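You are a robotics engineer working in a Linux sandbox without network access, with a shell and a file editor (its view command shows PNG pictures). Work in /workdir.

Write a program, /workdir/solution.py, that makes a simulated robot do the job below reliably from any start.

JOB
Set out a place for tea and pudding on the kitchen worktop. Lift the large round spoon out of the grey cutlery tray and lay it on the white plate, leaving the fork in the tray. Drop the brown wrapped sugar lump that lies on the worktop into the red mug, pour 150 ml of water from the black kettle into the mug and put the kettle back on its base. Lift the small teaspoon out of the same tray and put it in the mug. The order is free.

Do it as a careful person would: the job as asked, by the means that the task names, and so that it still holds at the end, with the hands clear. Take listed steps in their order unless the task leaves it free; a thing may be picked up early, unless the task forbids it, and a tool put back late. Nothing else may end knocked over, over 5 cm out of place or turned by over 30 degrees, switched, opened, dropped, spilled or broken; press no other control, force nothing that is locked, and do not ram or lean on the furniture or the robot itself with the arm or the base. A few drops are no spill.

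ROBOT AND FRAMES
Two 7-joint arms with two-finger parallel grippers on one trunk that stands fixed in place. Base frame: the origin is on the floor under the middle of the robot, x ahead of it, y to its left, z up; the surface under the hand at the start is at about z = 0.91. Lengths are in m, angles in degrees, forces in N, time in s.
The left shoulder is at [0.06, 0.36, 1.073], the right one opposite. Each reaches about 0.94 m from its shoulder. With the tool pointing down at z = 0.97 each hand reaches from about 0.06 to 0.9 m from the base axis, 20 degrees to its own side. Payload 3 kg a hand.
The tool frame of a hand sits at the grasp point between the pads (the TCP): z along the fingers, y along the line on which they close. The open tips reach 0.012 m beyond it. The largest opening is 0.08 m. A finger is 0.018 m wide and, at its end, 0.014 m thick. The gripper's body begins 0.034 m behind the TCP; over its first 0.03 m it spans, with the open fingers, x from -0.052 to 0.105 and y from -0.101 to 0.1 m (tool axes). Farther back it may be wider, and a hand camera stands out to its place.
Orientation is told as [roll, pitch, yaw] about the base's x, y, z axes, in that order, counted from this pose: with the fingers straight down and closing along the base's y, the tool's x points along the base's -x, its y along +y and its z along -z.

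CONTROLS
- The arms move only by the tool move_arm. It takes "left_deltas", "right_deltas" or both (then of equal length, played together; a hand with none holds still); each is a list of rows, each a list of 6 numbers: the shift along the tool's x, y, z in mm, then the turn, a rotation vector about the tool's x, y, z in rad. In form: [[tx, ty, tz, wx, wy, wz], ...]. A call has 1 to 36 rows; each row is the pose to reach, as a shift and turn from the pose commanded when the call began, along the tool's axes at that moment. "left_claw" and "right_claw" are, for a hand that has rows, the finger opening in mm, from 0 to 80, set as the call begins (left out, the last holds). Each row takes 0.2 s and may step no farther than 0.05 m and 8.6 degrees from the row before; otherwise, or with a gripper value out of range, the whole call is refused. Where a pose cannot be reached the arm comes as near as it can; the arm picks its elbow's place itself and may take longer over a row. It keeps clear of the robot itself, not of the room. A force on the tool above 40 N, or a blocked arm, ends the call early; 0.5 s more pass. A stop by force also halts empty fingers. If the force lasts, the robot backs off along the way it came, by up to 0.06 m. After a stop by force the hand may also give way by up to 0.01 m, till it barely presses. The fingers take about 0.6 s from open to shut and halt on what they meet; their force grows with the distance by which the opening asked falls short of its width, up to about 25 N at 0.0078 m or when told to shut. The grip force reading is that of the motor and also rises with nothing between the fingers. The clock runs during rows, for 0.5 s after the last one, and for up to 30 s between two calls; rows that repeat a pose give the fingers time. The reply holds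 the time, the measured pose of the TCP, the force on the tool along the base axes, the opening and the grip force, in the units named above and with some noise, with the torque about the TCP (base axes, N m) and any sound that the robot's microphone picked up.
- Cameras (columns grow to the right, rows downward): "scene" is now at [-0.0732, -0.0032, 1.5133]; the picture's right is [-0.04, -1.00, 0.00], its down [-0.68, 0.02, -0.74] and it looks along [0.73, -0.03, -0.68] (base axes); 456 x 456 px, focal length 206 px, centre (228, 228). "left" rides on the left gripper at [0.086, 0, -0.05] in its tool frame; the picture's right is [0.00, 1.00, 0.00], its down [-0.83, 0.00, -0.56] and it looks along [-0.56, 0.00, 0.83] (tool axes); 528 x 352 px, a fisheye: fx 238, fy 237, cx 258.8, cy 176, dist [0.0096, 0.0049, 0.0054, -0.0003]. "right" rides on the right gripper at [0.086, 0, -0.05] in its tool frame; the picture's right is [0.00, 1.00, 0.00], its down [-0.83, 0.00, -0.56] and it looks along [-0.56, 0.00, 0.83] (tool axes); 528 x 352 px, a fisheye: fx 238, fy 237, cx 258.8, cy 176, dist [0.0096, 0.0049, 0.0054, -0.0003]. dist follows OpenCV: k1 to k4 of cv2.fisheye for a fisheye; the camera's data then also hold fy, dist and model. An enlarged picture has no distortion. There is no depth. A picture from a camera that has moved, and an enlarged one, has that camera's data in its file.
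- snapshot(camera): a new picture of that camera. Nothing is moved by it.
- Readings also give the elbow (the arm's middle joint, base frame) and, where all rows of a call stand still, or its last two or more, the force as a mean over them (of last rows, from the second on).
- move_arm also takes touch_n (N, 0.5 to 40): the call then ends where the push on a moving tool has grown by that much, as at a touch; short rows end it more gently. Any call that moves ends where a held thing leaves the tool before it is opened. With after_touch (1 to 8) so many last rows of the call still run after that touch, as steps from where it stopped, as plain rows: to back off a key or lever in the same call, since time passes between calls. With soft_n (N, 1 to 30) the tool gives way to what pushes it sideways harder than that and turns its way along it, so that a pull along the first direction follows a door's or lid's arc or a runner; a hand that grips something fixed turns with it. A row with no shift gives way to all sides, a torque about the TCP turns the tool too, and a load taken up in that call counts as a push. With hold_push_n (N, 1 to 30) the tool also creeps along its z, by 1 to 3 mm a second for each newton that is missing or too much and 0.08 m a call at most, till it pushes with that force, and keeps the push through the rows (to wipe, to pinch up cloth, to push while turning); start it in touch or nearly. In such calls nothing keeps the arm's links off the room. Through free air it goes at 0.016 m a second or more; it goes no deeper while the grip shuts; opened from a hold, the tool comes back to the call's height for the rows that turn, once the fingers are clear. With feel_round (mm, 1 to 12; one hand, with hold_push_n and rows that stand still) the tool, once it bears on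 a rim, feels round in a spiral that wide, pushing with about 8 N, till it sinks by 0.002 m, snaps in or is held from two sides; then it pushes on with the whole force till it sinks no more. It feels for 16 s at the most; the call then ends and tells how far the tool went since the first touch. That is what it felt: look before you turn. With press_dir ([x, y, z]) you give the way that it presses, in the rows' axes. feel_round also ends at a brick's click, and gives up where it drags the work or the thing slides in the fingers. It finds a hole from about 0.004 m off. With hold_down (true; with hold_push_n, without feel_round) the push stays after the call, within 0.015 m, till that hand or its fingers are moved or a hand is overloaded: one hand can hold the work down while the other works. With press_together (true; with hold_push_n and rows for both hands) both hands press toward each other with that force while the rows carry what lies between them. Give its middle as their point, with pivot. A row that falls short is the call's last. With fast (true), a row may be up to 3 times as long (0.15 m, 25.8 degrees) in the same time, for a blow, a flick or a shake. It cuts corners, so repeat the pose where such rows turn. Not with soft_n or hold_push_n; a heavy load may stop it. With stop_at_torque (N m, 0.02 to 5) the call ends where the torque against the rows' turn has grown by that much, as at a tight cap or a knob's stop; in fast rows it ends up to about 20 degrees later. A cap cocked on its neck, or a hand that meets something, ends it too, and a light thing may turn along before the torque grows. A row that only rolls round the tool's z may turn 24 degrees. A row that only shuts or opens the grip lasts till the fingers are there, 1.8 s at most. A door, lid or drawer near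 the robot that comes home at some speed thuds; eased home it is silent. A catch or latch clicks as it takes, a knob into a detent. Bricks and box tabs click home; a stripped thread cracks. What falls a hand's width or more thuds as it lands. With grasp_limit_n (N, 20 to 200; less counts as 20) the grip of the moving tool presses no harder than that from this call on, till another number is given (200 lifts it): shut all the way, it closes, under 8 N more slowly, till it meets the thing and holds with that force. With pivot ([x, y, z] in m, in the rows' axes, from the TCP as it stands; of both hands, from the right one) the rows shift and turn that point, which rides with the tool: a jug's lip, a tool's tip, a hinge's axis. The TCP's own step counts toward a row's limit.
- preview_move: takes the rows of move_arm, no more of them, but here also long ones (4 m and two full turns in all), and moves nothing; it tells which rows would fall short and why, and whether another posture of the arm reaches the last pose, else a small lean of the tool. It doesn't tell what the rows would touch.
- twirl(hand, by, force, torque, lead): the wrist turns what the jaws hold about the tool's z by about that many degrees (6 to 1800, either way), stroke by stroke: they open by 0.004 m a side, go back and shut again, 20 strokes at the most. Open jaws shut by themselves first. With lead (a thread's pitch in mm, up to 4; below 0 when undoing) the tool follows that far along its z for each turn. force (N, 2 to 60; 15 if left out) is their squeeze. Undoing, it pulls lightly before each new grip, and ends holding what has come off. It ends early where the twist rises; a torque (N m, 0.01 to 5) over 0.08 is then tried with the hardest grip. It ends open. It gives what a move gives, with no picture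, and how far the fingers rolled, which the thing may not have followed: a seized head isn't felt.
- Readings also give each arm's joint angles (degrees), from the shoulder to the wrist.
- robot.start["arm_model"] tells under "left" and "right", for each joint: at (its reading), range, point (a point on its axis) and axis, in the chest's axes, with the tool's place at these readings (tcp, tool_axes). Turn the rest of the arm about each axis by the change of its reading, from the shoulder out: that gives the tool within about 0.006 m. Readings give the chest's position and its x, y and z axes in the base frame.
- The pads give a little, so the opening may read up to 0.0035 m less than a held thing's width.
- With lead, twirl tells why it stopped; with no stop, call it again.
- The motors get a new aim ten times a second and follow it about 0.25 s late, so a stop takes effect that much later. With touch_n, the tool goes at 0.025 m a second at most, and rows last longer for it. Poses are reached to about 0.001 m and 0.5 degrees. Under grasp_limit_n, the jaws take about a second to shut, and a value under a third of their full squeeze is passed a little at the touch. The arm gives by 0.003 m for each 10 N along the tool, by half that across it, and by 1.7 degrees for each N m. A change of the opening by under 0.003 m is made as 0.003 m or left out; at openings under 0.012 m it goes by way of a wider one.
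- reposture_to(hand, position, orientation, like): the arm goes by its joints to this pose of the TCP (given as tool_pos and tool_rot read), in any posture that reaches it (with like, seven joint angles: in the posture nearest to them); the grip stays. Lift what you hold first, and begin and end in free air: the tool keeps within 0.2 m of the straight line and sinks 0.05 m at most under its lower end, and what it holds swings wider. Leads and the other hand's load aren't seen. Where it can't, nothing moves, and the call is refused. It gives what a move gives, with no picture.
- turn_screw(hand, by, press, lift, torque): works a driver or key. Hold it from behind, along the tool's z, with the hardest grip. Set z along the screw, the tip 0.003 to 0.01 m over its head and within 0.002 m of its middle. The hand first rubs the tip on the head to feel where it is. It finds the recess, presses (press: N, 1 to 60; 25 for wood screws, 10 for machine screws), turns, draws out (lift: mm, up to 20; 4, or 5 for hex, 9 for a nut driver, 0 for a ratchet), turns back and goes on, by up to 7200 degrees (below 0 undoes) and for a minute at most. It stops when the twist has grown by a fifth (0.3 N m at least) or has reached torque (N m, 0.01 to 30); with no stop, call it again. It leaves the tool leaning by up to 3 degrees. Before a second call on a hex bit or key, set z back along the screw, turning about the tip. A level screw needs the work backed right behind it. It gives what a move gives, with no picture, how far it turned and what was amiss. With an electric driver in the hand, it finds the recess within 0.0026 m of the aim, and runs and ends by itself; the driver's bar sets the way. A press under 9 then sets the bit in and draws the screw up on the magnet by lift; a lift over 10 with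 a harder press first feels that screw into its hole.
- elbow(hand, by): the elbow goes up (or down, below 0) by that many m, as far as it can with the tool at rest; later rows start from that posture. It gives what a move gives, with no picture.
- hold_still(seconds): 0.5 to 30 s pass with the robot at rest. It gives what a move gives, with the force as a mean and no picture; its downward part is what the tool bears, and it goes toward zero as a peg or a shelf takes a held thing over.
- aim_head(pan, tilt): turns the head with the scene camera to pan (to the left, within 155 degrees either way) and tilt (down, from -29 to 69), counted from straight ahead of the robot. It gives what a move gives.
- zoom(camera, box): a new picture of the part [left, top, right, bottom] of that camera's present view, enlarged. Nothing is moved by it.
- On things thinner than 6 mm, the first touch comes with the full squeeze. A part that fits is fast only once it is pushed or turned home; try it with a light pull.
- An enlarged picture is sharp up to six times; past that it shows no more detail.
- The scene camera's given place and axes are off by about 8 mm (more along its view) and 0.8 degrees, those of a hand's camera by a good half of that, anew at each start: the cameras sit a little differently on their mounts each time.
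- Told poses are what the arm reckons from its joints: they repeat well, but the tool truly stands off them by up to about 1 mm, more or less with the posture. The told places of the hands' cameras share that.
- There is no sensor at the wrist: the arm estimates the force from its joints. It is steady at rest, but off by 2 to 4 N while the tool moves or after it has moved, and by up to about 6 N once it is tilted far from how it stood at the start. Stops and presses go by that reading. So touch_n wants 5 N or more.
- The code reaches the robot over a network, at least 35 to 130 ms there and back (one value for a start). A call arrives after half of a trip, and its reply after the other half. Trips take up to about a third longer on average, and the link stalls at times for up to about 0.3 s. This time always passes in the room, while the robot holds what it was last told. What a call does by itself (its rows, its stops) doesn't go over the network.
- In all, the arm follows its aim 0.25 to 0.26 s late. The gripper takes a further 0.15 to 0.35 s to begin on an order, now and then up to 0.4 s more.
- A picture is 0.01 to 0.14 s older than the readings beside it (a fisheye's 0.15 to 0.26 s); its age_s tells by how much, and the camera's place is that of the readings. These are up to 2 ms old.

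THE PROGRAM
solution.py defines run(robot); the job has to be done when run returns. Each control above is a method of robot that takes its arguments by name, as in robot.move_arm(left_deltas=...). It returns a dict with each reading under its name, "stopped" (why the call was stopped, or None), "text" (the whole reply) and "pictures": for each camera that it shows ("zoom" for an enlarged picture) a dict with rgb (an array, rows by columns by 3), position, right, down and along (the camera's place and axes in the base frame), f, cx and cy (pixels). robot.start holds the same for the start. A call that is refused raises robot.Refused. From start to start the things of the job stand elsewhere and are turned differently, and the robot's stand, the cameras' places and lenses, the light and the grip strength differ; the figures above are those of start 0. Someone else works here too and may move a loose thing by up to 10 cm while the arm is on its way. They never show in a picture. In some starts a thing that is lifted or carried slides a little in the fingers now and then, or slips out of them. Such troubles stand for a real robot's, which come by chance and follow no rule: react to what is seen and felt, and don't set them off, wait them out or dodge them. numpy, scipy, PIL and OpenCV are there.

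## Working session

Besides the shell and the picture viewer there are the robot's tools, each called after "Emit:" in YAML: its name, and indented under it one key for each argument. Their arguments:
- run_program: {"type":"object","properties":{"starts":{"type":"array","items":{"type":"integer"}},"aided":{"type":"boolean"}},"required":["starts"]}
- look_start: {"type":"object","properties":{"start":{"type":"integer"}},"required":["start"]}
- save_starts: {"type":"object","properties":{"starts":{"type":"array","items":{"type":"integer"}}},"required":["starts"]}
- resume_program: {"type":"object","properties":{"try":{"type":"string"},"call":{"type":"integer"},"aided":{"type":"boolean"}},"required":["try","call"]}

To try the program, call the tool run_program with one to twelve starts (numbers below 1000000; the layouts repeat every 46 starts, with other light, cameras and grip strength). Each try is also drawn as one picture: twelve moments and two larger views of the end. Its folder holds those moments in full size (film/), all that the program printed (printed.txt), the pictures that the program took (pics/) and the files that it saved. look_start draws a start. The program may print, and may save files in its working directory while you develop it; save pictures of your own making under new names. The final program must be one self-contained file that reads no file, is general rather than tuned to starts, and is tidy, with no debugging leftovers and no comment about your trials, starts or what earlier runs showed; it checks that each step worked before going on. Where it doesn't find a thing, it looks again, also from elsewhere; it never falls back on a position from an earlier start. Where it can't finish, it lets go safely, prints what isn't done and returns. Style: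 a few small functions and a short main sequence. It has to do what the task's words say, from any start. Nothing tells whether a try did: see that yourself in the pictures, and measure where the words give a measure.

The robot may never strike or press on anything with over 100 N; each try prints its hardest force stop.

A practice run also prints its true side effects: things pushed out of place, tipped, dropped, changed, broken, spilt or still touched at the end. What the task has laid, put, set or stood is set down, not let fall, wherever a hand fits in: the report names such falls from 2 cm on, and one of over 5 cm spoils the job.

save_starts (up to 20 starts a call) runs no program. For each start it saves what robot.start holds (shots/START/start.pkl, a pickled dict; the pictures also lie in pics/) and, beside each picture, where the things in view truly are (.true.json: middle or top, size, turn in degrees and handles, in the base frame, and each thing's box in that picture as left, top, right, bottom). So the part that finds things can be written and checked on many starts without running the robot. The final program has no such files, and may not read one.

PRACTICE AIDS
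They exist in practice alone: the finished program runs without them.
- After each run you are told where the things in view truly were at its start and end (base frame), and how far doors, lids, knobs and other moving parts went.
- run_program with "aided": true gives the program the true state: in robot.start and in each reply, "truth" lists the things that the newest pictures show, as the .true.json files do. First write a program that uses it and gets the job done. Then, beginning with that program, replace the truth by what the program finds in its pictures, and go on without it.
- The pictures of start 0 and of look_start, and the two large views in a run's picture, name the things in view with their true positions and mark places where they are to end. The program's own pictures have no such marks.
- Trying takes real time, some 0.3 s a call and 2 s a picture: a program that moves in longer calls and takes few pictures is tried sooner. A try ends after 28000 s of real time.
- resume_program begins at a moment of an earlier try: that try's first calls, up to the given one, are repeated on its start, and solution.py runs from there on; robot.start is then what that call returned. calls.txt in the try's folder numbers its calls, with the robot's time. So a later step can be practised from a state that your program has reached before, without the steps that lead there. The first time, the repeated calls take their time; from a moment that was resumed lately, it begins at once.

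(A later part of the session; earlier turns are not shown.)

```bash
cd /workdir; cat src/b_vision.py src/c_kitchen.py
```

```text
# ---------------------------------------------------------------- shapes: points with outward normals

def joined(*shapes):
    return tuple(np.concatenate(parts) for parts in zip(*shapes))


def moved(pose, shape):
    return place(pose, shape[0]), shape[1] @ pose[:3, :3].T


def edge(a, b, normal, count=8):
    share = (np.arange(count)[:, None] + 0.5) / count
    return np.array(a) + np.subtract(b, a) * share, np.tile(np.array(normal, float), (count, 1))


def ring(radius, z, side=1):
    normals = turn('z', np.arange(0, 360, 8))[:, :3, 0]
    return normals * radius + (0, 0, z), normals * side


def oblong(x, y, z):
    sides = joined(edge((x, -y, z), (x, y, z), (1, 0, 0)), edge((-x, y, z), (x, y, z), (0, 1, 0)))
    return joined(sides, moved(turn('z', 180), sides))


def curve(knots, spacing=2.5):
    """A smooth line through (x, z) knots given in mm, with its outside on the right."""
    way = np.cumsum(np.linalg.norm(np.diff(knots, axis=0, prepend=knots[:1]), axis=1))
    line, steps = PchipInterpolator(way, knots), np.arange(0, way[-1], spacing)
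    (x, z), (dx, dz) = line(steps).T / 1000, line(steps, 1).T
    return np.stack([x, 0 * x, z], -1), np.stack([dz, 0 * x, -dx], -1) / np.hypot(dx, dz)[:, None]


def lathe(x, profile):
    outline = curve(profile)
    return joined(*[moved(shift(x / 1000) @ pose, outline) for pose in turn('z', np.arange(0, 360, 4))])


def tube(radius, knots):
    line, across = curve(knots)
    normals = [np.cos(angle) * across + (0, np.sin(angle), 0) for angle in np.radians(np.arange(0, 360, 4))]
    return joined(*[(line + radius / 1000 * normal, normal) for normal in normals])


def spoon_outline(end, neck, tip, width):
    """A spoon that lies along x, from the places (m) of its handle's end, its neck and its tip and its bowl's half width."""
    around = turn('z', np.arange(-150, 151, 12))[:, :3, 0]
    radii = np.array([(tip - neck) / 2, width, 1])
    normals = around / radii
    bowl = around * radii + ((tip + neck) / 2, 0, 0), normals / np.linalg.norm(normals, axis=1)[:, None]
    sides = [edge((end, side * 0.0056, 0), (neck, side * 0.0037, 0), (0, side, 0), 10) for side in (-1, 1)]
    return moved(shift(z=0.004), joined(bowl, *sides, edge((end, -0.004, 0), (end, 0.004, 0), (-1, 0, 0), 6)))


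KETTLE = joined(
    lathe(0, [(74.3, 20), (71.9, 75), (68.5, 136), (61, 166), (52.3, 189), (41.4, 203.4)]),
    lathe(0, [(40.7, 205.8), (42.7, 207.8), (40, 210.3), (30, 212.9), (17, 215.2), (0, 217.9)]),
    lathe(-10, [(4.9, 219), (4.9, 223.9), (10.2, 227.7), (11.9, 231.2), (8, 235.4), (0, 236.2)]),
    tube(10.8, [(52, 193.7), (80, 193), (98.3, 187), (109.8, 173), (112, 156), (117.7, 90), (114.7, 66.5), (102, 52), (80, 40)]))

# How a thing looks: the feature that is higher inside its outline than outside, the shape, whether that is a
# solid's surface or a fixed outline, how far (m) to both sides it is read, and the least score that counts as seen.
Model = namedtuple('Model', 'feature shape solid depth least')
MODELS = {
    'pads': Model('dark', joined(*[edge((0.009, side * 0.048, -0.0052), end, normal) for side in (-1, 1) for end, normal in (
        ((0.009, side * 0.048, 0.011), (0, side, 0)), ((-0.009, side * 0.048, -0.0052), (0, 0, -1)))]), False, 0.002, 0.6),
    'room': Model('dark', joined(edge((0, 0.01, TOP), (0, 0.75, TOP), (1, 0, 0), 40),
                                 edge((-0.58, 0, TOP), (-0.02, 0, TOP), (0, -1, 0), 40),
                                 edge((-0.61, 0.01, TOP - 0.03), (-0.61, 0.9, TOP - 0.03), (-1, 0, -1), 20)), False, 0.008, 0.2),
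    'tray': Model('light', oblong(0.115, 0.1075, 0.03), False, 0.008, 0.4),
    'plate': Model('light', ring(0.094, 0.021), False, 0.006, 0.55),
    'mug': Model('red', joined(ring(0.0356, RIM, -1), ring(0.0397, RIM), *[
        edge((0.047, side * 0.006, 0.07), (0.075, side * 0.006, 0.06), (0, side, 0)) for side in (-1, 1)]), False, 0.003, 0.38),
    'mug body': Model('red', lathe(0, [(30, 0), (39, 4), (39, 50), (39, 90)]), True, 0.012, 0.3),
    'mug inside': Model('light', ring(0.0356, RIM), False, 0.003, 0.4),
    'sugar': Model('brown', oblong(0.017, 0.011, 0.009), False, 0.005, 0.45),
    'spoon': Model('colour', spoon_outline(-0.094, 0.035, 0.096, 0.0185), False, 0.003, 0.68),
    'teaspoon': Model('colour', spoon_outline(-0.0635, 0.025, 0.067, 0.0125), False, 0.003, 0.74),
    'kettle': Model('colour', KETTLE, True, 0.002, 0.4),
    'kettle body': Model('dark', KETTLE, True, 0.006, 0.4),
}


# ---------------------------------------------------------------- pictures

class Picture:
    """A picture with its camera, and the colour features that tell the things apart."""

    def __init__(self, data, correction=np.eye(4)):
        axes = Rotation.from_matrix(np.transpose([data['right'], data['down'], data['along']])).as_matrix()
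        self.camera = frame(axes, data['position']) @ correction
        self.focus, self.centre = np.array([data['f'], data.get('fy', data['f'])]), np.array([data['cx'], data['cy']])
        self.dist = data['dist'] if data.get('model') == 'fisheye' else None
        self.rgb = cv2.GaussianBlur(np.float32(data['rgb']), (0, 0), 0.7)
        r, g, b = np.moveaxis(np.log(self.rgb + 12), -1, 0)
        red, yellow = (tint - np.median(tint[g < 5]) for tint in (r - g, g - b))
        brown = np.clip(12 * np.minimum(red - 0.06, yellow), 0, 2) * (ndimage.maximum_filter(red, 7) < 0.6)
        self.features = {'light': 2 * g, 'dark': -3 * g, 'red': np.clip(4 * red - 0.8, 0, 2), 'brown': brown,
                         'colour': np.stack([3 * g, 12 * (r - b), 12 * (g - b)], -1)}

    def project(self, points):
        local = (points - spot(self.camera)) @ self.camera[:3, :3]
        aside = np.linalg.norm(local[..., :2], axis=-1, keepdims=True) + 1e-9
        angle = np.arctan2(aside, local[..., 2:])
        radius = np.tan(np.minimum(angle, 1.5)) if self.dist is None else angle * np.polyval([*self.dist[::-1], 1], angle ** 2)
        return self.centre + self.focus * local[..., :2] / aside * radius

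    def sample(self, image, points):
        """The image's values at a table of points of the room; NaN out of view."""
        return cv2.remap(image, np.float32(self.project(points)), None, cv2.INTER_LINEAR, borderValue=(np.nan,) * 4)

    def outline(self, model, pose):
        """A model's outline; for a solid, the points at which the camera's rays graze it."""
        points, normals = model.shape
        if not model.solid:
            return points, normals
        rays = points - spot(inv(pose) @ self.camera)
        away = np.linalg.norm(rays, axis=1)
        grazing = np.flatnonzero(np.abs((rays * normals).sum(1)) < 0.035 * away)
        pixels = self.project(place(pose, points[grazing]))
        kept = grazing[np.unique(pixels // (np.ptp(pixels, axis=0).max() / 90), axis=0, return_index=True)[1]]
        return points[kept], normals[kept] * away[kept, None] * 1000 / self.focus[0]

    def contrast(self, feature, outline, poses, depth):
        """For each pose of an outline, how clearly (up to 1) the feature drops across it."""
        points, normals = outline
        offsets = np.array([1, 0.4, 0.15])[:, None, None] * depth * normals
        inner, outer = (self.sample(self.features[feature], place(poses, (points + side * offsets).reshape(-1, 3))) for side in (-1, 1))
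        step = inner - outer if inner.ndim == 2 else np.linalg.norm(inner - outer, axis=-1)
        return np.nan_to_num(step / (0.7 + np.abs(step))).mean(1)


def varied(values):
    """Poses from rows of a shift along x, y, z (m) and turns about z, y, x (degrees)."""
    return frame(Rotation.from_euler('ZYX', values[:, 3:], degrees=True).as_matrix(), values[:, :3])


def fit(pictures, name, pose, reach, about=np.eye(4), depth=None, first=600):
    """The pose within reach (as for varied, about a point of the model) at which a model matches best, and its score."""
    model, reach = MODELS[name], np.pad(np.array(reach, float), (0, 6 - len(reach)))
    outlines = [picture.outline(model, pose) for picture in pictures]

    def score(values):
        poses = pose @ about @ varied(values) @ inv(about)
        return np.mean([picture.contrast(model.feature, outline, poses, depth or model.depth)
                        for picture, outline in zip(pictures, outlines)], 0)

    values, merit = search(score, -reach, reach, 150, 22, first)
    return pose @ about @ varied(values[None])[0] @ inv(about), merit


def best(findings):
    return max(findings, key=lambda found: found[1])


def scan(picture, name, pose, reach, step):
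    """Tries a flat outline at every step within reach (x, y) of a pose and at every turn, on a view from above.
    Gives the pose whose outline runs best along the picture's edges, and a score that is 1 at best."""
    model = MODELS[name]
    points, normals = model.shape
    margin = int(np.linalg.norm(points[:, :2], axis=1).max() / step) + 2
    nx, ny = (int(side / step) for side in reach)
    x, y = np.mgrid[-nx - margin:nx + margin + 1, -ny - margin:ny + margin + 1] * step
    plan = picture.sample(picture.features[model.feature], place(pose, np.stack([x, y, 0 * x + np.median(points[:, 2])], -1)))
    slope = sum(unit * ndimage.gaussian_filter(np.atleast_3d(plan), (1, 1, 0), order) for unit, order in ((1, (1, 0, 0)), (1j, (0, 1, 0))))
    power = plan.ndim - 1                        # the slopes of a colour are squared, since their sign tells nothing
    field = np.nan_to_num((-slope) ** power).sum(-1)
    field = np.complex64(field / (np.abs(field) + 0.1 ** power))
    found = []
    for angle in np.linspace(0, 360, 4 * margin, endpoint=False):
        spots, across = moved(turn('z', angle), model.shape)
        cells, weights = np.int32(np.round(spots[:, :2] / step)) + margin, np.complex64((across @ (1, -1j, 0)) ** power)
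        scores = sum(field[i:i + 2 * nx + 1, j:j + 2 * ny + 1] * weight for (i, j), weight in zip(cells, weights)).real / len(cells)
        i, j = np.unravel_index(scores.argmax(), scores.shape)
        found.append((scores[i, j], (i - nx) * step, (j - ny) * step, angle))
    merit, x, y, angle = max(found)
    return pose @ shift(x, y) @ turn('z', angle), merit


def correction(data, name, pose, reach):
    """How a camera truly sits on its mount, from where it shows a model whose pose is known."""
    picture = Picture(data)
    seen, _ = fit([picture], name, pose, reach, about=inv(pose) @ picture.camera, first=4000)
    return inv(picture.camera) @ pose @ inv(seen) @ picture.camera


# ---------------------------------------------------------------- the kitchen as the robot knows it

CAMERA = shift(0.086, 0, -0.05) @ turn('y', -34)         # a hand's camera in the tool frame, looking along z
SEAT = 0.926                                             # height of the kettle's underside on its base
LEVELS = {'spoon': [0.913, 0.921, 0.929], 'teaspoon': [0.913, 0.921, 0.929]}


def apart(a, b):
    return np.linalg.norm((spot(a) - spot(b))[..., :2], axis=-1)


def viewing(point, heading, lean, spin, away):
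    """The tool's pose at which its camera looks at a point."""
    return shift(*point) @ tool(heading, lean, spin) @ shift(z=-away) @ inv(CAMERA)


def locate(picture, name, point, reach):
    """Where a close picture shows a thing near a point, and how clearly."""
    pose, score = best(scan(picture, name, shift(*point[:2], z), (reach, reach), 0.0015) for z in LEVELS.get(name, [TOP]))
    return fit([picture], name, pose, (0.003, 0.003, 0.006 * (name in LEVELS), 5))[0], score


class Kitchen:
    """Keeps the poses of the room and the things up to date from pictures, and picks the arm for a move."""

    def __init__(self, robot):
        self.robot, self.readings, self.poses = robot, dict(robot.start), {'head': np.eye(4)}
        left, right = self.arms = [Arm(robot, hand, self.poses, self.readings) for hand in ('left', 'right')]
        left.other, right.other = right, left
        first = robot.start['pictures']
        self.corrections = {arm.hand: correction(first[arm.hand], 'pads', arm.pose, (0.012, 0.012, 0.014, 1.5)) for arm in self.arms}
        hands = [Picture(first[hand], fix) for hand, fix in self.corrections.items()]
        room, _ = fit([Picture(first['scene'])], 'room', shift(1), (0.4, 0.8, 0, 70), depth=0.066, first=20000)
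        room, _ = fit(hands, 'room', room, (0.07, 0.07, 0, 4), depth=0.03)
        self.poses['room'], _ = fit(hands, 'room', room, (0.015, 0.015, 0, 1.5))
        for arm in self.arms:
            arm.clear_out()
        self.corrections['scene'] = correction(self.snapshot('scene'), 'room', self.poses['room'], (0, 0, 0, 2, 2, 2))

    def snapshot(self, camera):
        self.readings.update(self.robot.hold_still(seconds=0.5))
        return self.robot.snapshot(camera=camera)['pictures'][camera]

    def photo(self, camera, points=None):
        """A picture taken at rest; with points, enlarged to the part that shows them."""
        picture = Picture(self.snapshot(camera), self.corrections[camera])
        if points is None:
            return picture
        pixels, size = picture.project(points), picture.rgb.shape[1::-1]
        box = np.clip([pixels.min(0) - 8, pixels.max(0) + 8], [(0, 0), (30, 30)], [np.subtract(size, 30), size])
        return Picture(self.robot.zoom(camera=camera, box=box.ravel().astype(int).tolist())['pictures']['zoom'], self.corrections[camera])

    def survey(self):
        """Parks the arms and finds the things roughly, with the head. A closer measure is kept as long as it agrees."""
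        for arm in self.arms:
            arm.park()
        room = self.poses['room']
        picture = self.photo('scene', place(room, [(x, y, z) for x in (-0.61, 0) for y in (0, 0.85) for z in (TOP, TOP + 0.2)]))
        middle, reach = room @ shift(-0.3, 0.45, TOP), (0.3, 0.45)
        found = {name: scan(picture, name, middle, reach, 0.0025) for name in ('plate', 'tray', 'sugar')}
        found['mug'] = scan(picture, 'mug inside', fit([picture], 'mug body', middle, reach, first=6000)[0], (0.08, 0.08), 0.003)
        if 'kettle' not in self.poses:
            pose, _ = fit([picture], 'kettle body', shift(z=SEAT - TOP) @ middle, reach, depth=0.02, first=6000)
            found['kettle'] = best(fit([picture], 'kettle body', pose @ turn('z', angle), (0.04, 0.04, 0, 15), first=200)
                                   for angle in range(0, 360, 30))
        for name, (pose, score) in found.items():
            if score > MODELS[name].least and (name not in self.poses or apart(pose, self.poses[name]) > 0.025):
                self.poses[name] = pose

    def sees(self, picture, name, near=None, reach=0.13):
        """Measures a thing in a close picture, near a point or its last place. Tells whether it is there."""
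        pose, score = locate(picture, name, spot(self.poses[name]) if near is None else near, reach)
        if score > MODELS[name].least:
            self.poses[name] = pose
        return score > MODELS[name].least

    def stays(self, picture, name):
        """Tells whether a thing, which may be partly hidden, is still in its place."""
        here, anywhere = (locate(picture, name, spot(self.poses[name]), reach)[1] for reach in (0.009, 0.12))
        return here > max(anywhere - 0.1, MODELS[name].least / 2)

    def choose(self, path, bounds, **options):
        """Plans a family of paths for both arms. Gives the better one's merit, values, first posture and arm."""
        return max(((*arm.plan(path, bounds, **options), arm) for arm in self.arms), key=lambda plan: plan[0])

    def view(self, point, headings=(-180, 180), leans=(0, 30), aways=(0.2, 0.26), wish=0):
        """Brings a hand's camera before a point, looking as nearly along the wished heading as it can. Gives its picture."""
        ahead = heading_of(self.poses['room'])

        def path(heading, lean, spin, away):
            return Path([viewing(point, ahead + heading, lean, spin, away)], lean / 500 + np.abs(heading - wish) * (wish != 0) / 200)

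        merit, _, q, arm = self.choose(path, [headings, leans, (-180, 180), aways], effort=0.6)
        if merit < 0:
            raise Failed('no hand can get a view')
        arm.travel(q)
        return self.photo(arm.hand)

    def find(self, name, hint=None):
        """Looks closely at where a thing (or the one that hints at it) was last seen, then all over the worktop. Gives the picture."""
        known = [spot(self.poses[thing]) for thing in (name, hint) if thing in self.poses]
        sweep = place(self.poses['room'], [(x, y, TOP) for x in (-0.49, -0.3) for y in (0.14, 0.38, 0.62)])
        for point in [*known, *sweep]:
            try:
                picture = self.view(point + (0, 0, 0.07 * (name == 'mug')))
            except Failed:
                continue
            if self.sees(picture, name, point, 0.15):
                if hint in self.poses:
                    self.sees(picture, hint, reach=0.022)
                return picture
        raise Failed(f'the {name} is nowhere to be seen')
```

```bash
cd /workdir; cat src/d_job.py
```

```text
# ---------------------------------------------------------------- taking and bringing

BOW = [(-0.12, 0.12), (-0.12, 0.12), (0, 0.06)]          # how far a carry may stray from the straight line


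def hop(start, goal, rise, bow):
    """Poses that rise straight from the start and lead on to the goal along a bowed line."""
    return [shift(*np.multiply(bow, np.sin(np.pi * share))) @ blend(shift(z=rise) @ start, goal, share) for share in np.linspace(0, 1, 8)]


def on_tips(lean):
    """The tool's pose over a point that its fingertips just touch."""
    return shift(z=0.0114 * np.cos(np.radians(lean)) + 0.009 * np.abs(np.sin(np.radians(lean)))) @ tool(0, lean)


# How to handle a thing. grasp(*values) gives the tool's pose in the thing's frame and a cost; delivery(start, grasp, *values)
# gives the way to a stop with a view of the target, and the rest of the way. Each has the bounds of its values.
Handling = namedtuple('Handling', 'name target opening widths hull grasp grasp_bounds delivery delivery_bounds')


def carrying(how, start, grasp, values):
    way, rest = how.delivery(start, grasp, *values)
    hull = place(inv(grasp), how.hull)
    loads = {0: np.concatenate([hull, np.broadcast_to(fingers(0), hull.shape[:-2] + (6, 3))], -2), len(way): fingers(0)}
    return Path(way + rest + [rest[-1] @ shift(z=-0.1)], 0, loads)


def take(kitchen, how):
    """Grips a thing in a way that lets the same arm deliver it. Gives that arm and the tool's pose in the thing's frame."""
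    def path(*values):
        grasp, cost = how.grasp(*values[:len(how.grasp_bounds)])
        start = kitchen.poses[how.name] @ grasp
        onward = carrying(how, start, grasp, values[len(how.grasp_bounds):])
        loads = {0: fingers(how.opening), **{stop + 3: load for stop, load in onward.loads.items()}}
        return Path([start @ shift(z=-0.1), start @ shift(z=-0.035), start] + onward.poses, cost, loads)

    merit, values, q, arm = kitchen.choose(path, how.grasp_bounds + how.delivery_bounds, but=[how.name], effort=2)
    if merit < 0:
        raise Failed(f'no arm can handle the {how.name}')
    *approach, start = path(*values).poses[:3]
    arm.travel(q)
    arm.grip(how.opening)
    for pose in approach:
        arm.go(pose, step=0.015)
        if not kitchen.stays(kitchen.photo(arm.hand), how.name):
            raise Failed(f'the {how.name} has been moved')
    arm.touch(start)
    if not how.widths[0] < arm.grip(0) < how.widths[1]:
        raise Failed(f'the fingers missed the {how.name}')
    return arm, inv(kitchen.poses[how.name]) @ arm.pose


def bring(kitchen, how, arm, grasp):
    """Carries the held thing until the target is seen where the plan expects it. Gives the rest of the way."""
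    for _ in range(4):
        merit, values, _ = arm.plan(lambda *values: carrying(how, arm.pose, grasp, values), how.delivery_bounds, onward=True, but=[how.name])
        if merit < 0:
            raise Failed(f'the {how.name} has no free way')
        way, rest = how.delivery(arm.pose, grasp, *values)
        arm.go(*way, step=0.02)
        if arm.read('width') < how.widths[0]:
            raise Failed(f'the {how.name} has slipped out')
        picture = kitchen.photo(arm.hand)
        if how.target is None or kitchen.stays(picture, how.target):
            return rest
        if not kitchen.sees(picture, how.target):
            break
    raise Failed(f'the {how.target} has been moved')


def release(arm, opening, back=0.1):
    arm.grip(opening)
    arm.go(arm.pose @ shift(z=-back), step=0.012)


# ---------------------------------------------------------------- sugar and spoons

def drop_sugar(kitchen):
    def grasp(heading, lean, ahead):
        askew = (heading + 45) % 90 - 45
        pose = turn('z', heading) @ shift(ahead, 0, 0.001) @ on_tips(lean)
        return pose, (askew / 70) ** 2 + (lean / 80) ** 2 + 12 * np.abs(ahead)

    def delivery(start, grasp, heading, lean, *bow):
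        over = shift(*spot(kitchen.poses['mug'])) @ shift(z=RIM + 0.018) @ tool(heading, lean)
        return hop(start, over @ shift(z=-0.06), 0.03, bow), [over]

    how = Handling('sugar', 'mug', 60, (0.008, 0.042), np.array([(0, 0, 0.008)]),
                   grasp, [(-180, 180), (-32, 32), (-0.016, 0.016)], delivery, [(-180, 180), (-20, 10)] + BOW)
    kitchen.find('sugar')
    arm, held = take(kitchen, how)
    arm.go(*bring(kitchen, how, arm, held), step=0.015)
    release(arm, 45)
    del kitchen.poses['sugar']
    picture = kitchen.find('mug')
    mouth = np.array([ring(radius, RIM)[0] for radius in np.arange(0.002, 0.03, 0.002)])
    brown = np.nanmean(picture.sample(picture.features['brown'], place(kitchen.poses['mug'], mouth)))
    log('brown', brown)
    if not brown > 0.03:
        raise Failed('the sugar is not in the mug')


def lay_spoon(kitchen):
    def grasp(lean, flip):
        return shift(0.015, 0, -0.006) @ on_tips(lean) @ turn('z', 180 * (flip > 0)), (lean / 40) ** 2

    def delivery(start, grasp, heading, *bow):
        laid = shift(*spot(kitchen.poses['plate'])) @ turn('z', heading) @ shift(-0.02, 0, 0.016) @ turn('y', 4) @ grasp
        return hop(start, shift(z=0.04) @ laid, 0.045, bow), [shift(z=0.016) @ laid]

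    def on_plate(picture):
        spoon, score = locate(picture, 'spoon', spot(kitchen.poses['plate']), 0.04)
        return score > 0.55

    how = Handling('spoon', 'plate', 36, (0.002, 0.016), np.array([(x, 0, 0.006) for x in np.linspace(-0.094, 0.096, 9)]),
                   grasp, [(-10, 10), (-1, 1)], delivery, [(-180, 180)] + BOW)
    if on_plate(kitchen.find('plate')):
        return
    kitchen.find('spoon', 'tray')
    arm, held = take(kitchen, how)
    arm.go(*bring(kitchen, how, arm, held), step=0.01)
    arm.touch(shift(z=-0.02) @ arm.pose)
    release(arm, 36)
    if not on_plate(kitchen.find('plate')):
        raise Failed('the spoon does not lie on the plate')


def sees_handle(kitchen):
    """Looks at the mug from above, and tells whether the teaspoon's handle hides a part of the red rim."""
    picture, mug = kitchen.find('mug'), kitchen.poses['mug']
    rim = place(mug @ turn('z', np.arange(0, 360, 2)), [(radius, 0, RIM) for radius in (0.036, 0.0375, 0.039)])
    red = ndimage.uniform_filter1d(picture.sample(picture.features['red'], rim).max(1), 4, mode='wrap')
    log('rim', red.min(), np.median(red), red.argmin() * 2)
    if red.min() < 0.2 * np.median(red):
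        kitchen.poses['handle'] = mug @ turn('z', 2 * red.argmin())
        return True


def stand_teaspoon(kitchen):
    def grasp(lean):
        return shift(-0.042, 0, -0.006) @ on_tips(lean) @ turn('z', 180), -lean / 200

    def delivery(start, grasp, heading, pitch, *bow):
        def tip_at(ahead, height, pitch):
            return shift(*spot(kitchen.poses['mug'])) @ turn('z', heading) @ shift(ahead, 0, height) @ turn('y', pitch) @ shift(-0.067) @ grasp
        return (hop(start, tip_at(0.075, RIM + 0.05, 15), 0.045, bow),
                [tip_at(0.03, RIM + 0.03, 45), tip_at(0.005, RIM + 0.02, pitch), tip_at(0.01, 0.06, pitch), tip_at(0.015, 0.022, pitch)])

    how = Handling('teaspoon', 'mug', 28, (0.002, 0.016), np.array([(x, 0, 0.006) for x in np.linspace(-0.063, 0.067, 7)]),
                   grasp, [(0, 25)], delivery, [(-180, 180), (70, 85)] + BOW)
    kitchen.find('teaspoon', 'tray')
    arm, held = take(kitchen, how)
    arm.go(*bring(kitchen, how, arm, held), step=0.012, swing=4)
    arm.touch(shift(z=-0.012) @ arm.pose)
    release(arm, 28)
    if not sees_handle(kitchen):
        raise Failed('the teaspoon is not in the mug')


# ---------------------------------------------------------------- the mug

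def move_mug(kitchen, goal):
    """Pinches the mug by its rim and carries it, just clear of the worktop and unturned, to a point."""
    poses = kitchen.poses

    def grasp(azimuth, lean, flip):
        pose = turn('z', azimuth) @ shift(0.037, 0, RIM - 0.008) @ tool(90 * np.sign(flip), lean)
        hand = np.array(GRIPPER + [(0, y, -0.015, 0.015) for y in (-0.025, 0.025)])
        gaps = distance(riding, place(poses['mug'] @ pose, hand[:, :3])) - hand[:, 3]
        return pose, (lean / 80) ** 2 + 60 * np.maximum(0.012 - gaps.min(-1), 0)

    def delivery(start, grasp, *bow):
        down = frame(poses['mug'][:3, :3], goal) @ grasp
        return hop(start, shift(z=0.006) @ down, 0.006, [*bow, 0 * bow[0]]), [down]

    hull = np.concatenate([ring(0.03, 0.012)[0][::5], [(0.072, 0, 0.03)]])
    how = Handling('mug', None, 30, (0.001, 0.012), hull, grasp, [(45, 315), (-40, 40), (-1, 1)], delivery, BOW[:2])
    sees_handle(kitchen)
    if apart(poses['mug'], shift(*goal)) < 0.02:
        return
    riding = {'handle': poses.pop('handle', None)}
    arm, held = take(kitchen, how)
    poses.setdefault('home', poses['mug'])
    arm.touch(shift(z=-0.002) @ bring(kitchen, how, arm, held)[0])
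    release(arm, 30)
    poses['mug'] = frame(poses['mug'][:3, :3], goal)
    sees_handle(kitchen)
    if apart(poses['mug'], shift(*goal)) > 0.02:
        raise Failed('the mug is not where it was put')


def fetch_mug(kitchen):
    """Brings the mug to a free place near the front of the worktop, between the two arms."""
    kitchen.find('mug')
    x, y = np.mgrid[-0.55:-0.38:0.005, 0.1:0.4:0.005].reshape(2, -1)
    places = frame(kitchen.poses['mug'][:3, :3], spot(kitchen.poses['room'] @ shift(x, y, TOP)))
    free = distance(kitchen.poses, place(places, [(0, 0, 0.01), (0.04, 0, 0.01)]), ['room worktop', 'mug', 'handle']).min(1)
    move_mug(kitchen, spot(places[np.argmax(5 * np.minimum(free, 0.07) - np.hypot(x + 0.5, y - 0.3))]))


def return_mug(kitchen):
    if 'home' in kitchen.poses:
        move_mug(kitchen, spot(kitchen.poses['home']))
```

```bash
cd /workdir; cat src/e_kettle.py src/f_main.py src/devtools.py build.sh
```

```text
# ---------------------------------------------------------------- the kettle (its x points to the handle)

VOLUME = 150                                     # ml
LIP = np.array([-0.06, 0, 0.196])                # where the water leaves
BAR = shift(0.1115, 0, 0.159)                    # the point of the handle at which it hangs in the shut fingers
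HULL = np.concatenate([ring(radius, z)[0][::5] for radius, z in ((0.076, 0), (0.074, 0.075), (0.071, 0.15), (0.052, 0.208))]
                      + [[(-0.009, 0, 0.242), (0.056, -0.098, 0.022)]])
POUR_BOUNDS = [(0, 240), (-1, 1), (-0.15, 0.05), (-0.1, 0.1), (0, 0.06)]


def pinch(lean, aside, dip, flip):
    """The tool's pose on the upper bend of the handle."""
    bend = shift(0.079, 0, 0.16) @ tool(180, lean) @ shift(z=-0.033)
    return bend @ turn('x', aside) @ turn('y', dip) @ turn('z', 180 * (flip > 0)) @ shift(z=-0.003)


def hanging(aside):
    """The tool's pose with the fingers shut round the handle's bar."""
    return BAR @ tool(180 - aside, 90, 180) @ shift(z=0.0183)


def rocked(grasp):
    """The same once the kettle is tipped, and has sunk against the fingers."""
    return BAR @ turn('y', -11) @ inv(BAR) @ grasp


def reaching(aside):
    """The same before the fingers shut."""
    return shift(0.001, 0, -0.009) @ hanging(aside) @ shift(z=0.003)


def pouring(mug, heading, tilt, side=0):
    """The kettle's pose with its lip over the mug, or to one side of that."""
    back, up = np.interp(tilt, [45, 62], [0.05, 0.008]), np.interp(tilt, [45, 60, 70, 85], [0.12, 0.07, 0.047, 0.035])
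    aside = 0.065 * np.sign(side) + 0.045 * side
    return shift(*spot(mug)) @ turn('z', heading) @ shift(back, aside, RIM + up) @ turn('y', -tilt) @ shift(*-LIP)


def swing(stand, over, bow):
    """The kettle's poses from above its stand to a tilted pose; it tilts late."""
    start, end = (spot(pose @ shift(*LIP)) for pose in (shift(z=0.05) @ stand, over))
    change = wrap(heading_of(over) - heading_of(stand))
    return [frame(np.eye(3), start + (end - start) * share + np.stack(bow, -1) * np.sin(np.pi * share))
            @ turn('z', heading_of(stand) + change * share) @ turn('y', -45 * share ** 2) @ shift(*-LIP) for share in np.linspace(0, 1, 10)]


def pour_path(poses, stand, grasp, heading, side, *bow):
    """The tool's way from above the kettle's stand to a full pour. The camera has to face the side on which the mug shows."""
    way = [pose @ grasp for pose in swing(stand, pouring(poses['mug'], heading, 45), bow)]
    way += [pouring(poses['mug'], heading, tilt, side * out) @ rocked(grasp)
            for tilt, out in ((54, 1), (64, 0), (75, 1), (85, 0), (102, 0), (94, 1))]
    averted = np.maximum(np.sign(side) * grasp[..., 1, 2] - 0.15, 0)
    return Path(way, 2 * averted + (1 - np.abs(side)) / 5, {0: place(inv(grasp), HULL), 10: place(inv(rocked(grasp)), HULL)})


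def lift_path(poses, stand, aside, *values):
    onward, start = pour_path(poses, stand, hanging(aside), *values), stand @ reaching(aside)
    return Path([start @ shift(z=-0.07), start] + onward.poses, onward.cost + (aside / 90) ** 2,
                {0: fingers(40), **{stop + 2: load for stop, load in onward.loads.items()}})


def azimuth(poses):
    """Where the handle points, counted from the back wall round by the front."""
    return (heading_of(poses['kettle']) - heading_of(poses['room'])) % 360


def on_base(poses, azimuth):
    return shift(*spot(poses['base'])) @ turn('z', heading_of(poses['room']) + azimuth)


def find_kettle(kitchen):
    """Measures the standing kettle from two sides."""
    if 'kettle' not in kitchen.poses:
        raise Failed('the kettle is not seen')
    pose = kitchen.poses['kettle']
    pictures = [kitchen.view(spot(pose) + (0, 0, 0.13), sorted((0, 2 * wish)), (65, 85), (0.25, 0.32), wish) for wish in (-35, 35)]
    for name, reach, depth in (('kettle body', (0.025, 0.025, 0, 20), 0.008), ('kettle', (0.006, 0.006, 0, 8), 0.004),
                               ('kettle', (0.002, 0.002, 0, 2), 0.002)):
        pose, score = fit(pictures, name, pose, reach, depth=depth, first=1500)
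    if score < 0.55:
        del kitchen.poses['kettle']
        raise Failed('the kettle is not where it was')
    kitchen.poses['kettle'] = kitchen.poses['base'] = pose


def stroke(kitchen, by):
    """Pinches the handle and turns the kettle on its base by up to that much."""
    poses = kitchen.poses

    def path(part, *values):
        turning = [on_base(poses, azimuth(poses) + part * share) @ pinch(*values) for share in np.linspace(0, 1, 9)]
        return Path([turning[0] @ shift(z=-0.06), *turning, turning[-1] @ shift(z=-0.05)],
                    np.abs(by - part) / 300 + (values[1] / 150) ** 2 + (values[2] / 100) ** 2, {0: fingers(48)})

    bounds = [sorted((np.clip(by, -15, 15), np.clip(by, -110, 110))), (15, 75), (-65, 65), (-25, 25), (-1, 1)]
    merit, values, q, arm = kitchen.choose(path, bounds, but=['kettle handle'], effort=2)
    if merit < 0:
        raise Failed('no arm can turn the kettle')
    _, start, *turning, _ = path(*values).poses
    arm.travel(q)
    arm.grip(48)
    arm.go(start, step=0.008, touch_n=12)
    if not 0.015 < arm.grip(0) < 0.035:
        raise Failed('the fingers missed the handle')
    arm.go(*turning, step=0.008, swing=4)
    poses['kettle'] = on_base(poses, azimuth(poses) + values[0])
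    release(arm, 48, 0.05)


def turn_kettle(kitchen):
    """Turns the handle to where an arm can lift the kettle and pour."""
    poses = kitchen.poses
    find_kettle(kitchen)
    merit, (wanted, *_), *_ = kitchen.choose(lambda turned, *values: lift_path(poses, on_base(poses, turned), *values),
                                             [(90, 300), (-30, 30)] + POUR_BOUNDS, but=['kettle'], effort=3)
    if merit < 0:
        raise Failed('no arm can pour')
    while abs(wanted - azimuth(poses)) > 5:
        stroke(kitchen, wanted - azimuth(poses))
    find_kettle(kitchen)


def in_hand(arm, picture, grasp, slide=0.004):
    """The tool's pose in the frame of the kettle, which rocks in the fingers."""
    pose = arm.pose @ shift(z=-0.0183) @ frame(grasp[:3, :3].T, (0, 0, 0)) @ inv(BAR)
    for reach, depth in (((0.002, 0.002, slide, 13, 12, 8), 0.005), ((0.002, 0.002, 0.002, 2, 2, 2), 0.002)):
        pose, score = fit([picture], 'kettle', pose, reach, BAR, depth, 2000)
    if score < MODELS['kettle'].least:
        raise Failed('the kettle does not hang in the fingers')
    return inv(pose) @ arm.pose


def seize_kettle(kitchen):
    """Shuts the fingers round the handle of the standing kettle. Gives the arm and its grasp."""
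    poses = kitchen.poses
    merit, (aside, *_), q, arm = kitchen.choose(lambda *values: lift_path(poses, poses['kettle'], *values),
                                                [(-30, 30)] + POUR_BOUNDS, but=['kettle'], effort=2)
    if merit < 0:
        raise Failed('no arm can lift the kettle')
    arm.travel(q)
    arm.grip(40)
    arm.go(poses['kettle'] @ reaching(aside), step=0.008, touch_n=12)
    if arm.grip(0) > 0.006:
        raise Failed('the fingers do not shut round the handle')
    arm.go(poses['kettle'] @ shift(z=-0.005) @ hanging(aside), step=0.002)
    return arm, in_hand(arm, kitchen.photo(arm.hand), hanging(aside), 0.007)


def water(picture, mug):
    """How much (ml) the mug holds, from the height at which its inner wall turns bluish."""
    heights, eye = np.arange(0.006, 0.08, 0.0005), spot(picture.camera)
    wall = place(mug, ring(0.0346, 0)[0][:, None] + heights[:, None] * (0, 0, 1))
    mouth = wall + (eye - wall) * (TOP + RIM - wall[..., 2:]) / (eye[2] - wall[..., 2:])
    r, g, b = np.moveaxis(picture.sample(picture.rgb + 1, wall), -1, 0)
    shown = np.linalg.norm((mouth - spot(mug))[..., :2], axis=-1) < 0.033
    blue = np.where(shown & (g > 0.5 * np.nanpercentile(g[shown], 90)), np.log(b / r), np.nan)
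    steps = np.clip(blue[:, :-6] - blue[:, 6:], -0.15, 0.15)
    counts = np.isfinite(steps).sum(0)
    steps = ndimage.gaussian_filter1d(np.nansum(steps, 0) / (counts + 4), 1)
    log('water', heights[steps.argmax() + 3] * 1000, steps.max(), counts[[10, 40, 80]])
    if counts[heights[3:-3] > 0.03].min() < 4:
        raise Failed('the inside of the mug is hidden')
    return (heights[steps.argmax() + 3] - 0.006) * 3850 if steps.max() > 0.03 else 0


def pour(kitchen, arm, grasp, heading, side):
    """Tips the kettle a little farther each time, and in between swings it aside to read the mug's level."""
    poses, tipped, tilt = kitchen.poses, rocked(grasp), 62

    def aim(tilt, side=0, rest=0):
        stray = place(tipped @ inv(grasp), [LIP])[0] - LIP
        arm.go(pouring(poses['mug'], heading, tilt, side) @ shift(*-stray) @ tipped, step=0.012, swing=2.5, rest=rest)

    while tilt < 105:
        aim(tilt - 8, side)
        picture = kitchen.photo(arm.hand)
        if not kitchen.stays(picture, 'mug'):
            raise Failed('the mug has been moved')
        grasp = in_hand(arm, picture, grasp)
        picture = kitchen.photo(arm.hand, place(poses['mug'], ring(0.05, RIM)[0]))
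        mug, _ = fit([picture], 'mug', poses['mug'], (0.008, 0.008))
        missing = VOLUME - water(picture, fit([picture], 'mug', mug, (0.001, 0.001), depth=0.001)[0])
        log('tilt', tilt, 'volume', VOLUME - missing)
        if missing < 5:
            return
        aim(tilt - 8)
        if not kitchen.stays(kitchen.photo(arm.hand), 'mug'):
            raise Failed('the mug has been moved')
        tilt += np.clip(missing / 43, 0.25, 3.5)
        aim(tilt, rest=24)
        aim(tilt - 8, rest=5)
    raise Failed('the kettle is empty')


def set_kettle_down(kitchen, arm, grasp, seat):
    """Lowers the kettle onto its base until it stands there as it did before, and lets go."""
    for _ in range(2):
        grasp = in_hand(arm, kitchen.photo(arm.hand), grasp)
        arm.go(shift(z=0.015) @ seat @ grasp, step=0.005, swing=2)
    arm.go(shift(z=-0.005) @ seat @ grasp, step=0.002)
    stands = arm.pose @ inv(in_hand(arm, kitchen.photo(arm.hand), grasp, 0.007))
    log('stands', spot(inv(seat) @ stands) * 1000, np.degrees(rotvec(seat, stands)))
    arm.go(shift(z=-0.004) @ arm.pose)
    release(arm, 40, 0.07)


def pour_water(kitchen):
    poses = kitchen.poses
    turn_kettle(kitchen)
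    arm, grasp = seize_kettle(kitchen)
    seat = arm.pose @ inv(grasp)
    arm.go(shift(z=0.055) @ arm.pose, step=0.004)
    way = [arm.pose]
    try:
        grasp = in_hand(arm, kitchen.photo(arm.hand), grasp)
        merit, values, _ = arm.plan(lambda *values: pour_path(poses, poses['kettle'], grasp, *values), POUR_BOUNDS, True, ['kettle'], 2)
        log('pour plan', merit, values)
        if merit < 0:
            raise Failed('the kettle has no free way')
        way = pour_path(poses, poses['kettle'], grasp, *values).poses[:10]
        arm.go(*way, step=0.02, swing=3)
        pour(kitchen, arm, grasp, *values[:2])
    finally:
        arm.go(*way[::-1], step=0.02, swing=3)
        set_kettle_down(kitchen, arm, grasp, seat)


# ---------------------------------------------------------------- the job

def let_go(kitchen):
    """Puts what a hand holds back the way it came, and gets the hands clear."""
    for arm in kitchen.arms:
        if not arm.parked:
            if arm.trail and arm.read('width') > 0.001:
                arm.move(*arm.trail[::-1], step=0.01, touch_n=10)
            arm.grip(np.clip(1000 * arm.read('width') + 20, 30, 80))
            arm.move(arm.pose @ shift(z=-0.05), step=0.01, touch_n=10)


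def attempt(kitchen, step):
    """Runs a step from a fresh survey, again if it fails. Tells whether it worked."""
    for _ in range(4):
        try:
            kitchen.survey()
            step(kitchen)
            return True
        except Failed as trouble:
            print(f'{step.__name__}: {trouble}')
            let_go(kitchen)
    print(f'not done: {step.__name__}')
    return False


def run(robot):
    kitchen = Kitchen(robot)
    for step in STEPS:
        attempt(kitchen, step)
    for arm in kitchen.arms:
        arm.park()


# ================================================================ DEV ONLY
import sys, time, pickle; sys.path.insert(0,'/workdir')
import dev, geo
np.set_printoptions(suppress=True,precision=1,linewidth=220)
DEV={'T':{},'k':None,'n':0,'t0':time.time()}
def log(*a):
    k=DEV['k']; print('[%d %.0f %.0f]'%(DEV['n'],k.readings['t'] if k else 0,time.time()-DEV['t0']),*[round(float(x),3) if isinstance(x,(float,np.floating)) else x for x in a],file=LOG,flush=True)
LOG=open('log.txt','w'); CHEAT=False
_print=print
def print(*a,**o):
    if 'file' not in o: log('PRINT',*a)
    _print(*a,**o)
class Spy:
    def __init__(s,r): s.r=r; s.start=r.start; s.Refused=r.Refused; s.up(r.start)
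    def up(s,r):
        if r.get('truth'):
            DEV['last']=r['truth']
            for t in r['truth']:
                old=DEV['T'].get(t['name'])
                if 'centre' in t: DEV['T'][t['name']]=t
                if old and 'centre' in t and 'centre' in old and t['name'] in ('mug','side plate','spoon tray','kettle base','fork','spoon','teaspoon','wrapped sugar lump') and np.linalg.norm(np.subtract(old['centre'],t['centre']))>.004:
                    w=[(r.get(h+'_width',1),np.linalg.norm(np.subtract(r.get(h+'_tool_pos',[9]*3),t['centre']))) for h in ('left','right')]
                    if not any(a<.025 and b<.1 for a,b in w): log('MOVED',t['name'],old['centre'],t['centre'],old.get('yaw'),t.get('yaw'),'tool at',min(b for a,b in w))
            kk=dev.kettle_true(r['truth'])
            if kk is not None: DEV['kettle']=frame(kk[1],kk[0])
    def __getattr__(s,n):
        def f(**a):
            DEV['n']+=1
            try: r=getattr(s.r,n)(**a)
            except s.r.Refused as e: log('REFUSED',n,e,a if n!='move_arm' else ''); raise
            s.up(r)
            if r.get('stopped') and 'touch_n' not in a: log('STOP',n,r['stopped'][:150])
            if n in ('reposture_to','move_arm') and hasattr(DEV['k'],'arms') and 'room' in DEV['k'].poses:
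                h=a.get('hand') or ('left' if 'left_deltas' in a else 'right'); A=DEV['k'].arms[h=='right']; q=np.array(r[h+'_joint angles'])
                if n=='reposture_to': want=np.array(a['like'])
                else:
                    want=A.q
                    for d in a[h+'_deltas']: want=A.solve(A.pose@frame(Rotation.from_rotvec(d[3:]).as_matrix(),np.array(d[:3])/1000),want,3)[0]
                gap=A.clearance(q,A.load,['kettle','mug'])[0]
                if np.linalg.norm(A.balls(q)-A.balls(want),axis=1).max()>.03 or gap<0.003 or (r.get('stopped') and 'touch_n' not in a): log('DEVIATES',n,h,'from',A.q,'want',want,'got',q,'gap',gap)
            for l in r.get('text','').split('\n'):
                if 'sound' in l.lower() or 'short' in l: log('TEXT',l[:200])
            return r
        return f
def true_pose(name):
    T=DEV['T']; name=name.split()[0]
    if name=='kettle' and T.get(name,{}).get('tilt',0)>1: return DEV.get('kettle')
    t=T.get({'sugar':'wrapped sugar lump','plate':'side plate','tray':'spoon tray'}.get(name,name))
    if t is None: return None
    p=shift(*t['centre'][:2],t['foot_top_z'][0])@turn('z',t['yaw'])
    return p@shift(-.0195) if name=='mug' else p@shift(-.029) if name=='kettle' else p@turn('z',-90) if name=='tray' else p
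def off(name,pose):
    g=true_pose(name)
    if g is None: return ''
    d=inv(g)@pose; return 'err %s rot %s'%(spot(d)*1000,np.degrees(rotvec(np.eye(4),d)))
def wrap_(owner,name,after):
    old=owner[name] if isinstance(owner,dict) else getattr(owner,name)
    def f(*a,**o):
        t=time.time(); r=old(*a,**o); after(r,time.time()-t,*a,**o); return r
    f.__name__=name
    if isinstance(owner,dict): owner[name]=f
    else: setattr(owner,name,f)
G=globals()
_init=Kitchen.__init__
def init(k,robot): DEV['k']=k; k.readings={'t':0}; _init(k,Spy(robot))
Kitchen.__init__=init
_scan=scan
def scan(*a): r=_scan(*a); DEV['scan']=DEV.get('scan',[])+[round(float(r[1]),2)]; return r
_fit=fit
def fit(*a,**o): r=_fit(*a,**o); DEV['fit']=round(float(r[1]),2); return r
_P=Picture.__init__
def P_init(s,data,correction=np.eye(4)): _P(s,data,correction); s.raw=({a:b for a,b in data.items()},correction)
Picture.__init__=P_init
def dump(pic,what,**more):
    k=DEV['k']; T={n:true_pose(n) for n in ('mug','sugar','plate','tray','spoon','teaspoon','fork','kettle')}
    pickle.dump(dict(raw=pic.raw,what=what,true=T,seen=[t['name'] for t in DEV.get('last',[])],poses=dict(k.poses),tools={a.hand:a.pose for a in k.arms},**more),open('d%03d_%s.pkl'%(DEV['n'],what),'wb'))
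wrap_(Kitchen,'photo',lambda r,t,k,c,*a:dump(r,sys._getframe(2).f_code.co_name,camera=c))
_sees=Kitchen.sees
def sees(k,p,n,*a,**o):
    r=_sees(k,p,n,*a,**o); log('sees',n,r,DEV.pop('scan',None),off(n,k.poses[n]) if r else '')
    if CHEAT and true_pose(n) is not None: k.poses[n]=true_pose(n); return True
    return r
Kitchen.sees=sees
wrap_(Kitchen,'survey',lambda r,t,k:log('survey',DEV.pop('scan',None),*[n+' '+(off(n,k.poses[n])[4:].split(' rot')[0] if n in k.poses else 'NONE') for n in ('plate','tray','sugar','mug','kettle')]))
def cheat(r,t,k):
    for n in ('plate','tray','sugar','mug','kettle'):
        if CHEAT and true_pose(n) is not None: k.poses[n]=true_pose(n)
wrap_(Kitchen,'survey',cheat)
wrap_(Kitchen,'choose',lambda r,t,k,path,*a,**o:(r[0]<1.3 or sys._getframe(2).f_code.co_name!='view') and log('choose',sys._getframe(2).f_code.co_name,r[3].hand,r[0],r[1].round(2).tolist(),'%.0fs'%t))
wrap_(Arm,'grip',lambda r,t,a,o:o or log('grip',a.hand,r))
wrap_(Arm,'touch',lambda r,t,a,p:log('touch',r,'short by',(spot(a.pose)-spot(p))*1000,'z',spot(a.pose)[2]))
wrap_(G,'find_kettle',lambda r,t,k:log('kettle',DEV['fit'],off('kettle',k.poses['kettle']),'z',spot(k.poses['kettle'])[2],'base',DEV['T'].get('kettle base',{}).get('centre'),'true',spot(DEV.get('kettle',np.eye(4)))*1000))
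def _ih(r,t,arm,p,g,*a):
    k=DEV.get('kettle'); s=''
    if k is not None: s='true tilt %s'%np.degrees([np.arctan2(k[2,0],k[2,2]),np.arcsin(k[2,1])])
    if k is not None and true_pose('mug') is not None: s+=' lip %s'%((place(k,[LIP])[0]-spot(true_pose('mug')))*1000)
    b=DEV['T'].get('kettle base',{}).get('centre')
    if k is not None and b and np.linalg.norm(spot(k)-b)<.1: s+=' on base %s'%((spot(k)-b)*1000)
    log('in hand',DEV['fit'],'tcp',spot(r)*1000,'dir',np.degrees([np.arctan2(r[1,2],-r[0,2]),np.arcsin(r[2,2]),np.arcsin(r[2,1])]),off('kettle',arm.pose@inv(r)),s)
wrap_(G,'in_hand',_ih)
_stays=Kitchen.stays
def stays(k,p,n):
    DEV.pop('scan',None); r=_stays(k,p,n); sc=DEV.pop('scan'); log('stays',n,r,max(sc[:len(sc)//2]),max(sc[len(sc)//2:])); return r
Kitchen.stays=stays
for _n in ('drop_sugar','lay_spoon','stand_teaspoon','fetch_mug','return_mug','pour_water'):
    wrap_(G,_n,lambda r,t,*a,_n=_n:log('=== DONE',_n,'real %.0fs'%t))
#!/bin/bash
# usage: build.sh [python list of steps | final]
cd /workdir
if [ "$1" = final ]; then cat src/[a-f]_*.py > solution.py; else cat src/[a-f]_*.py src/devtools.py > solution.py; echo "$1" >> solution.py; fi
python3 -m py_compile solution.py && wc -l solution.py
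```

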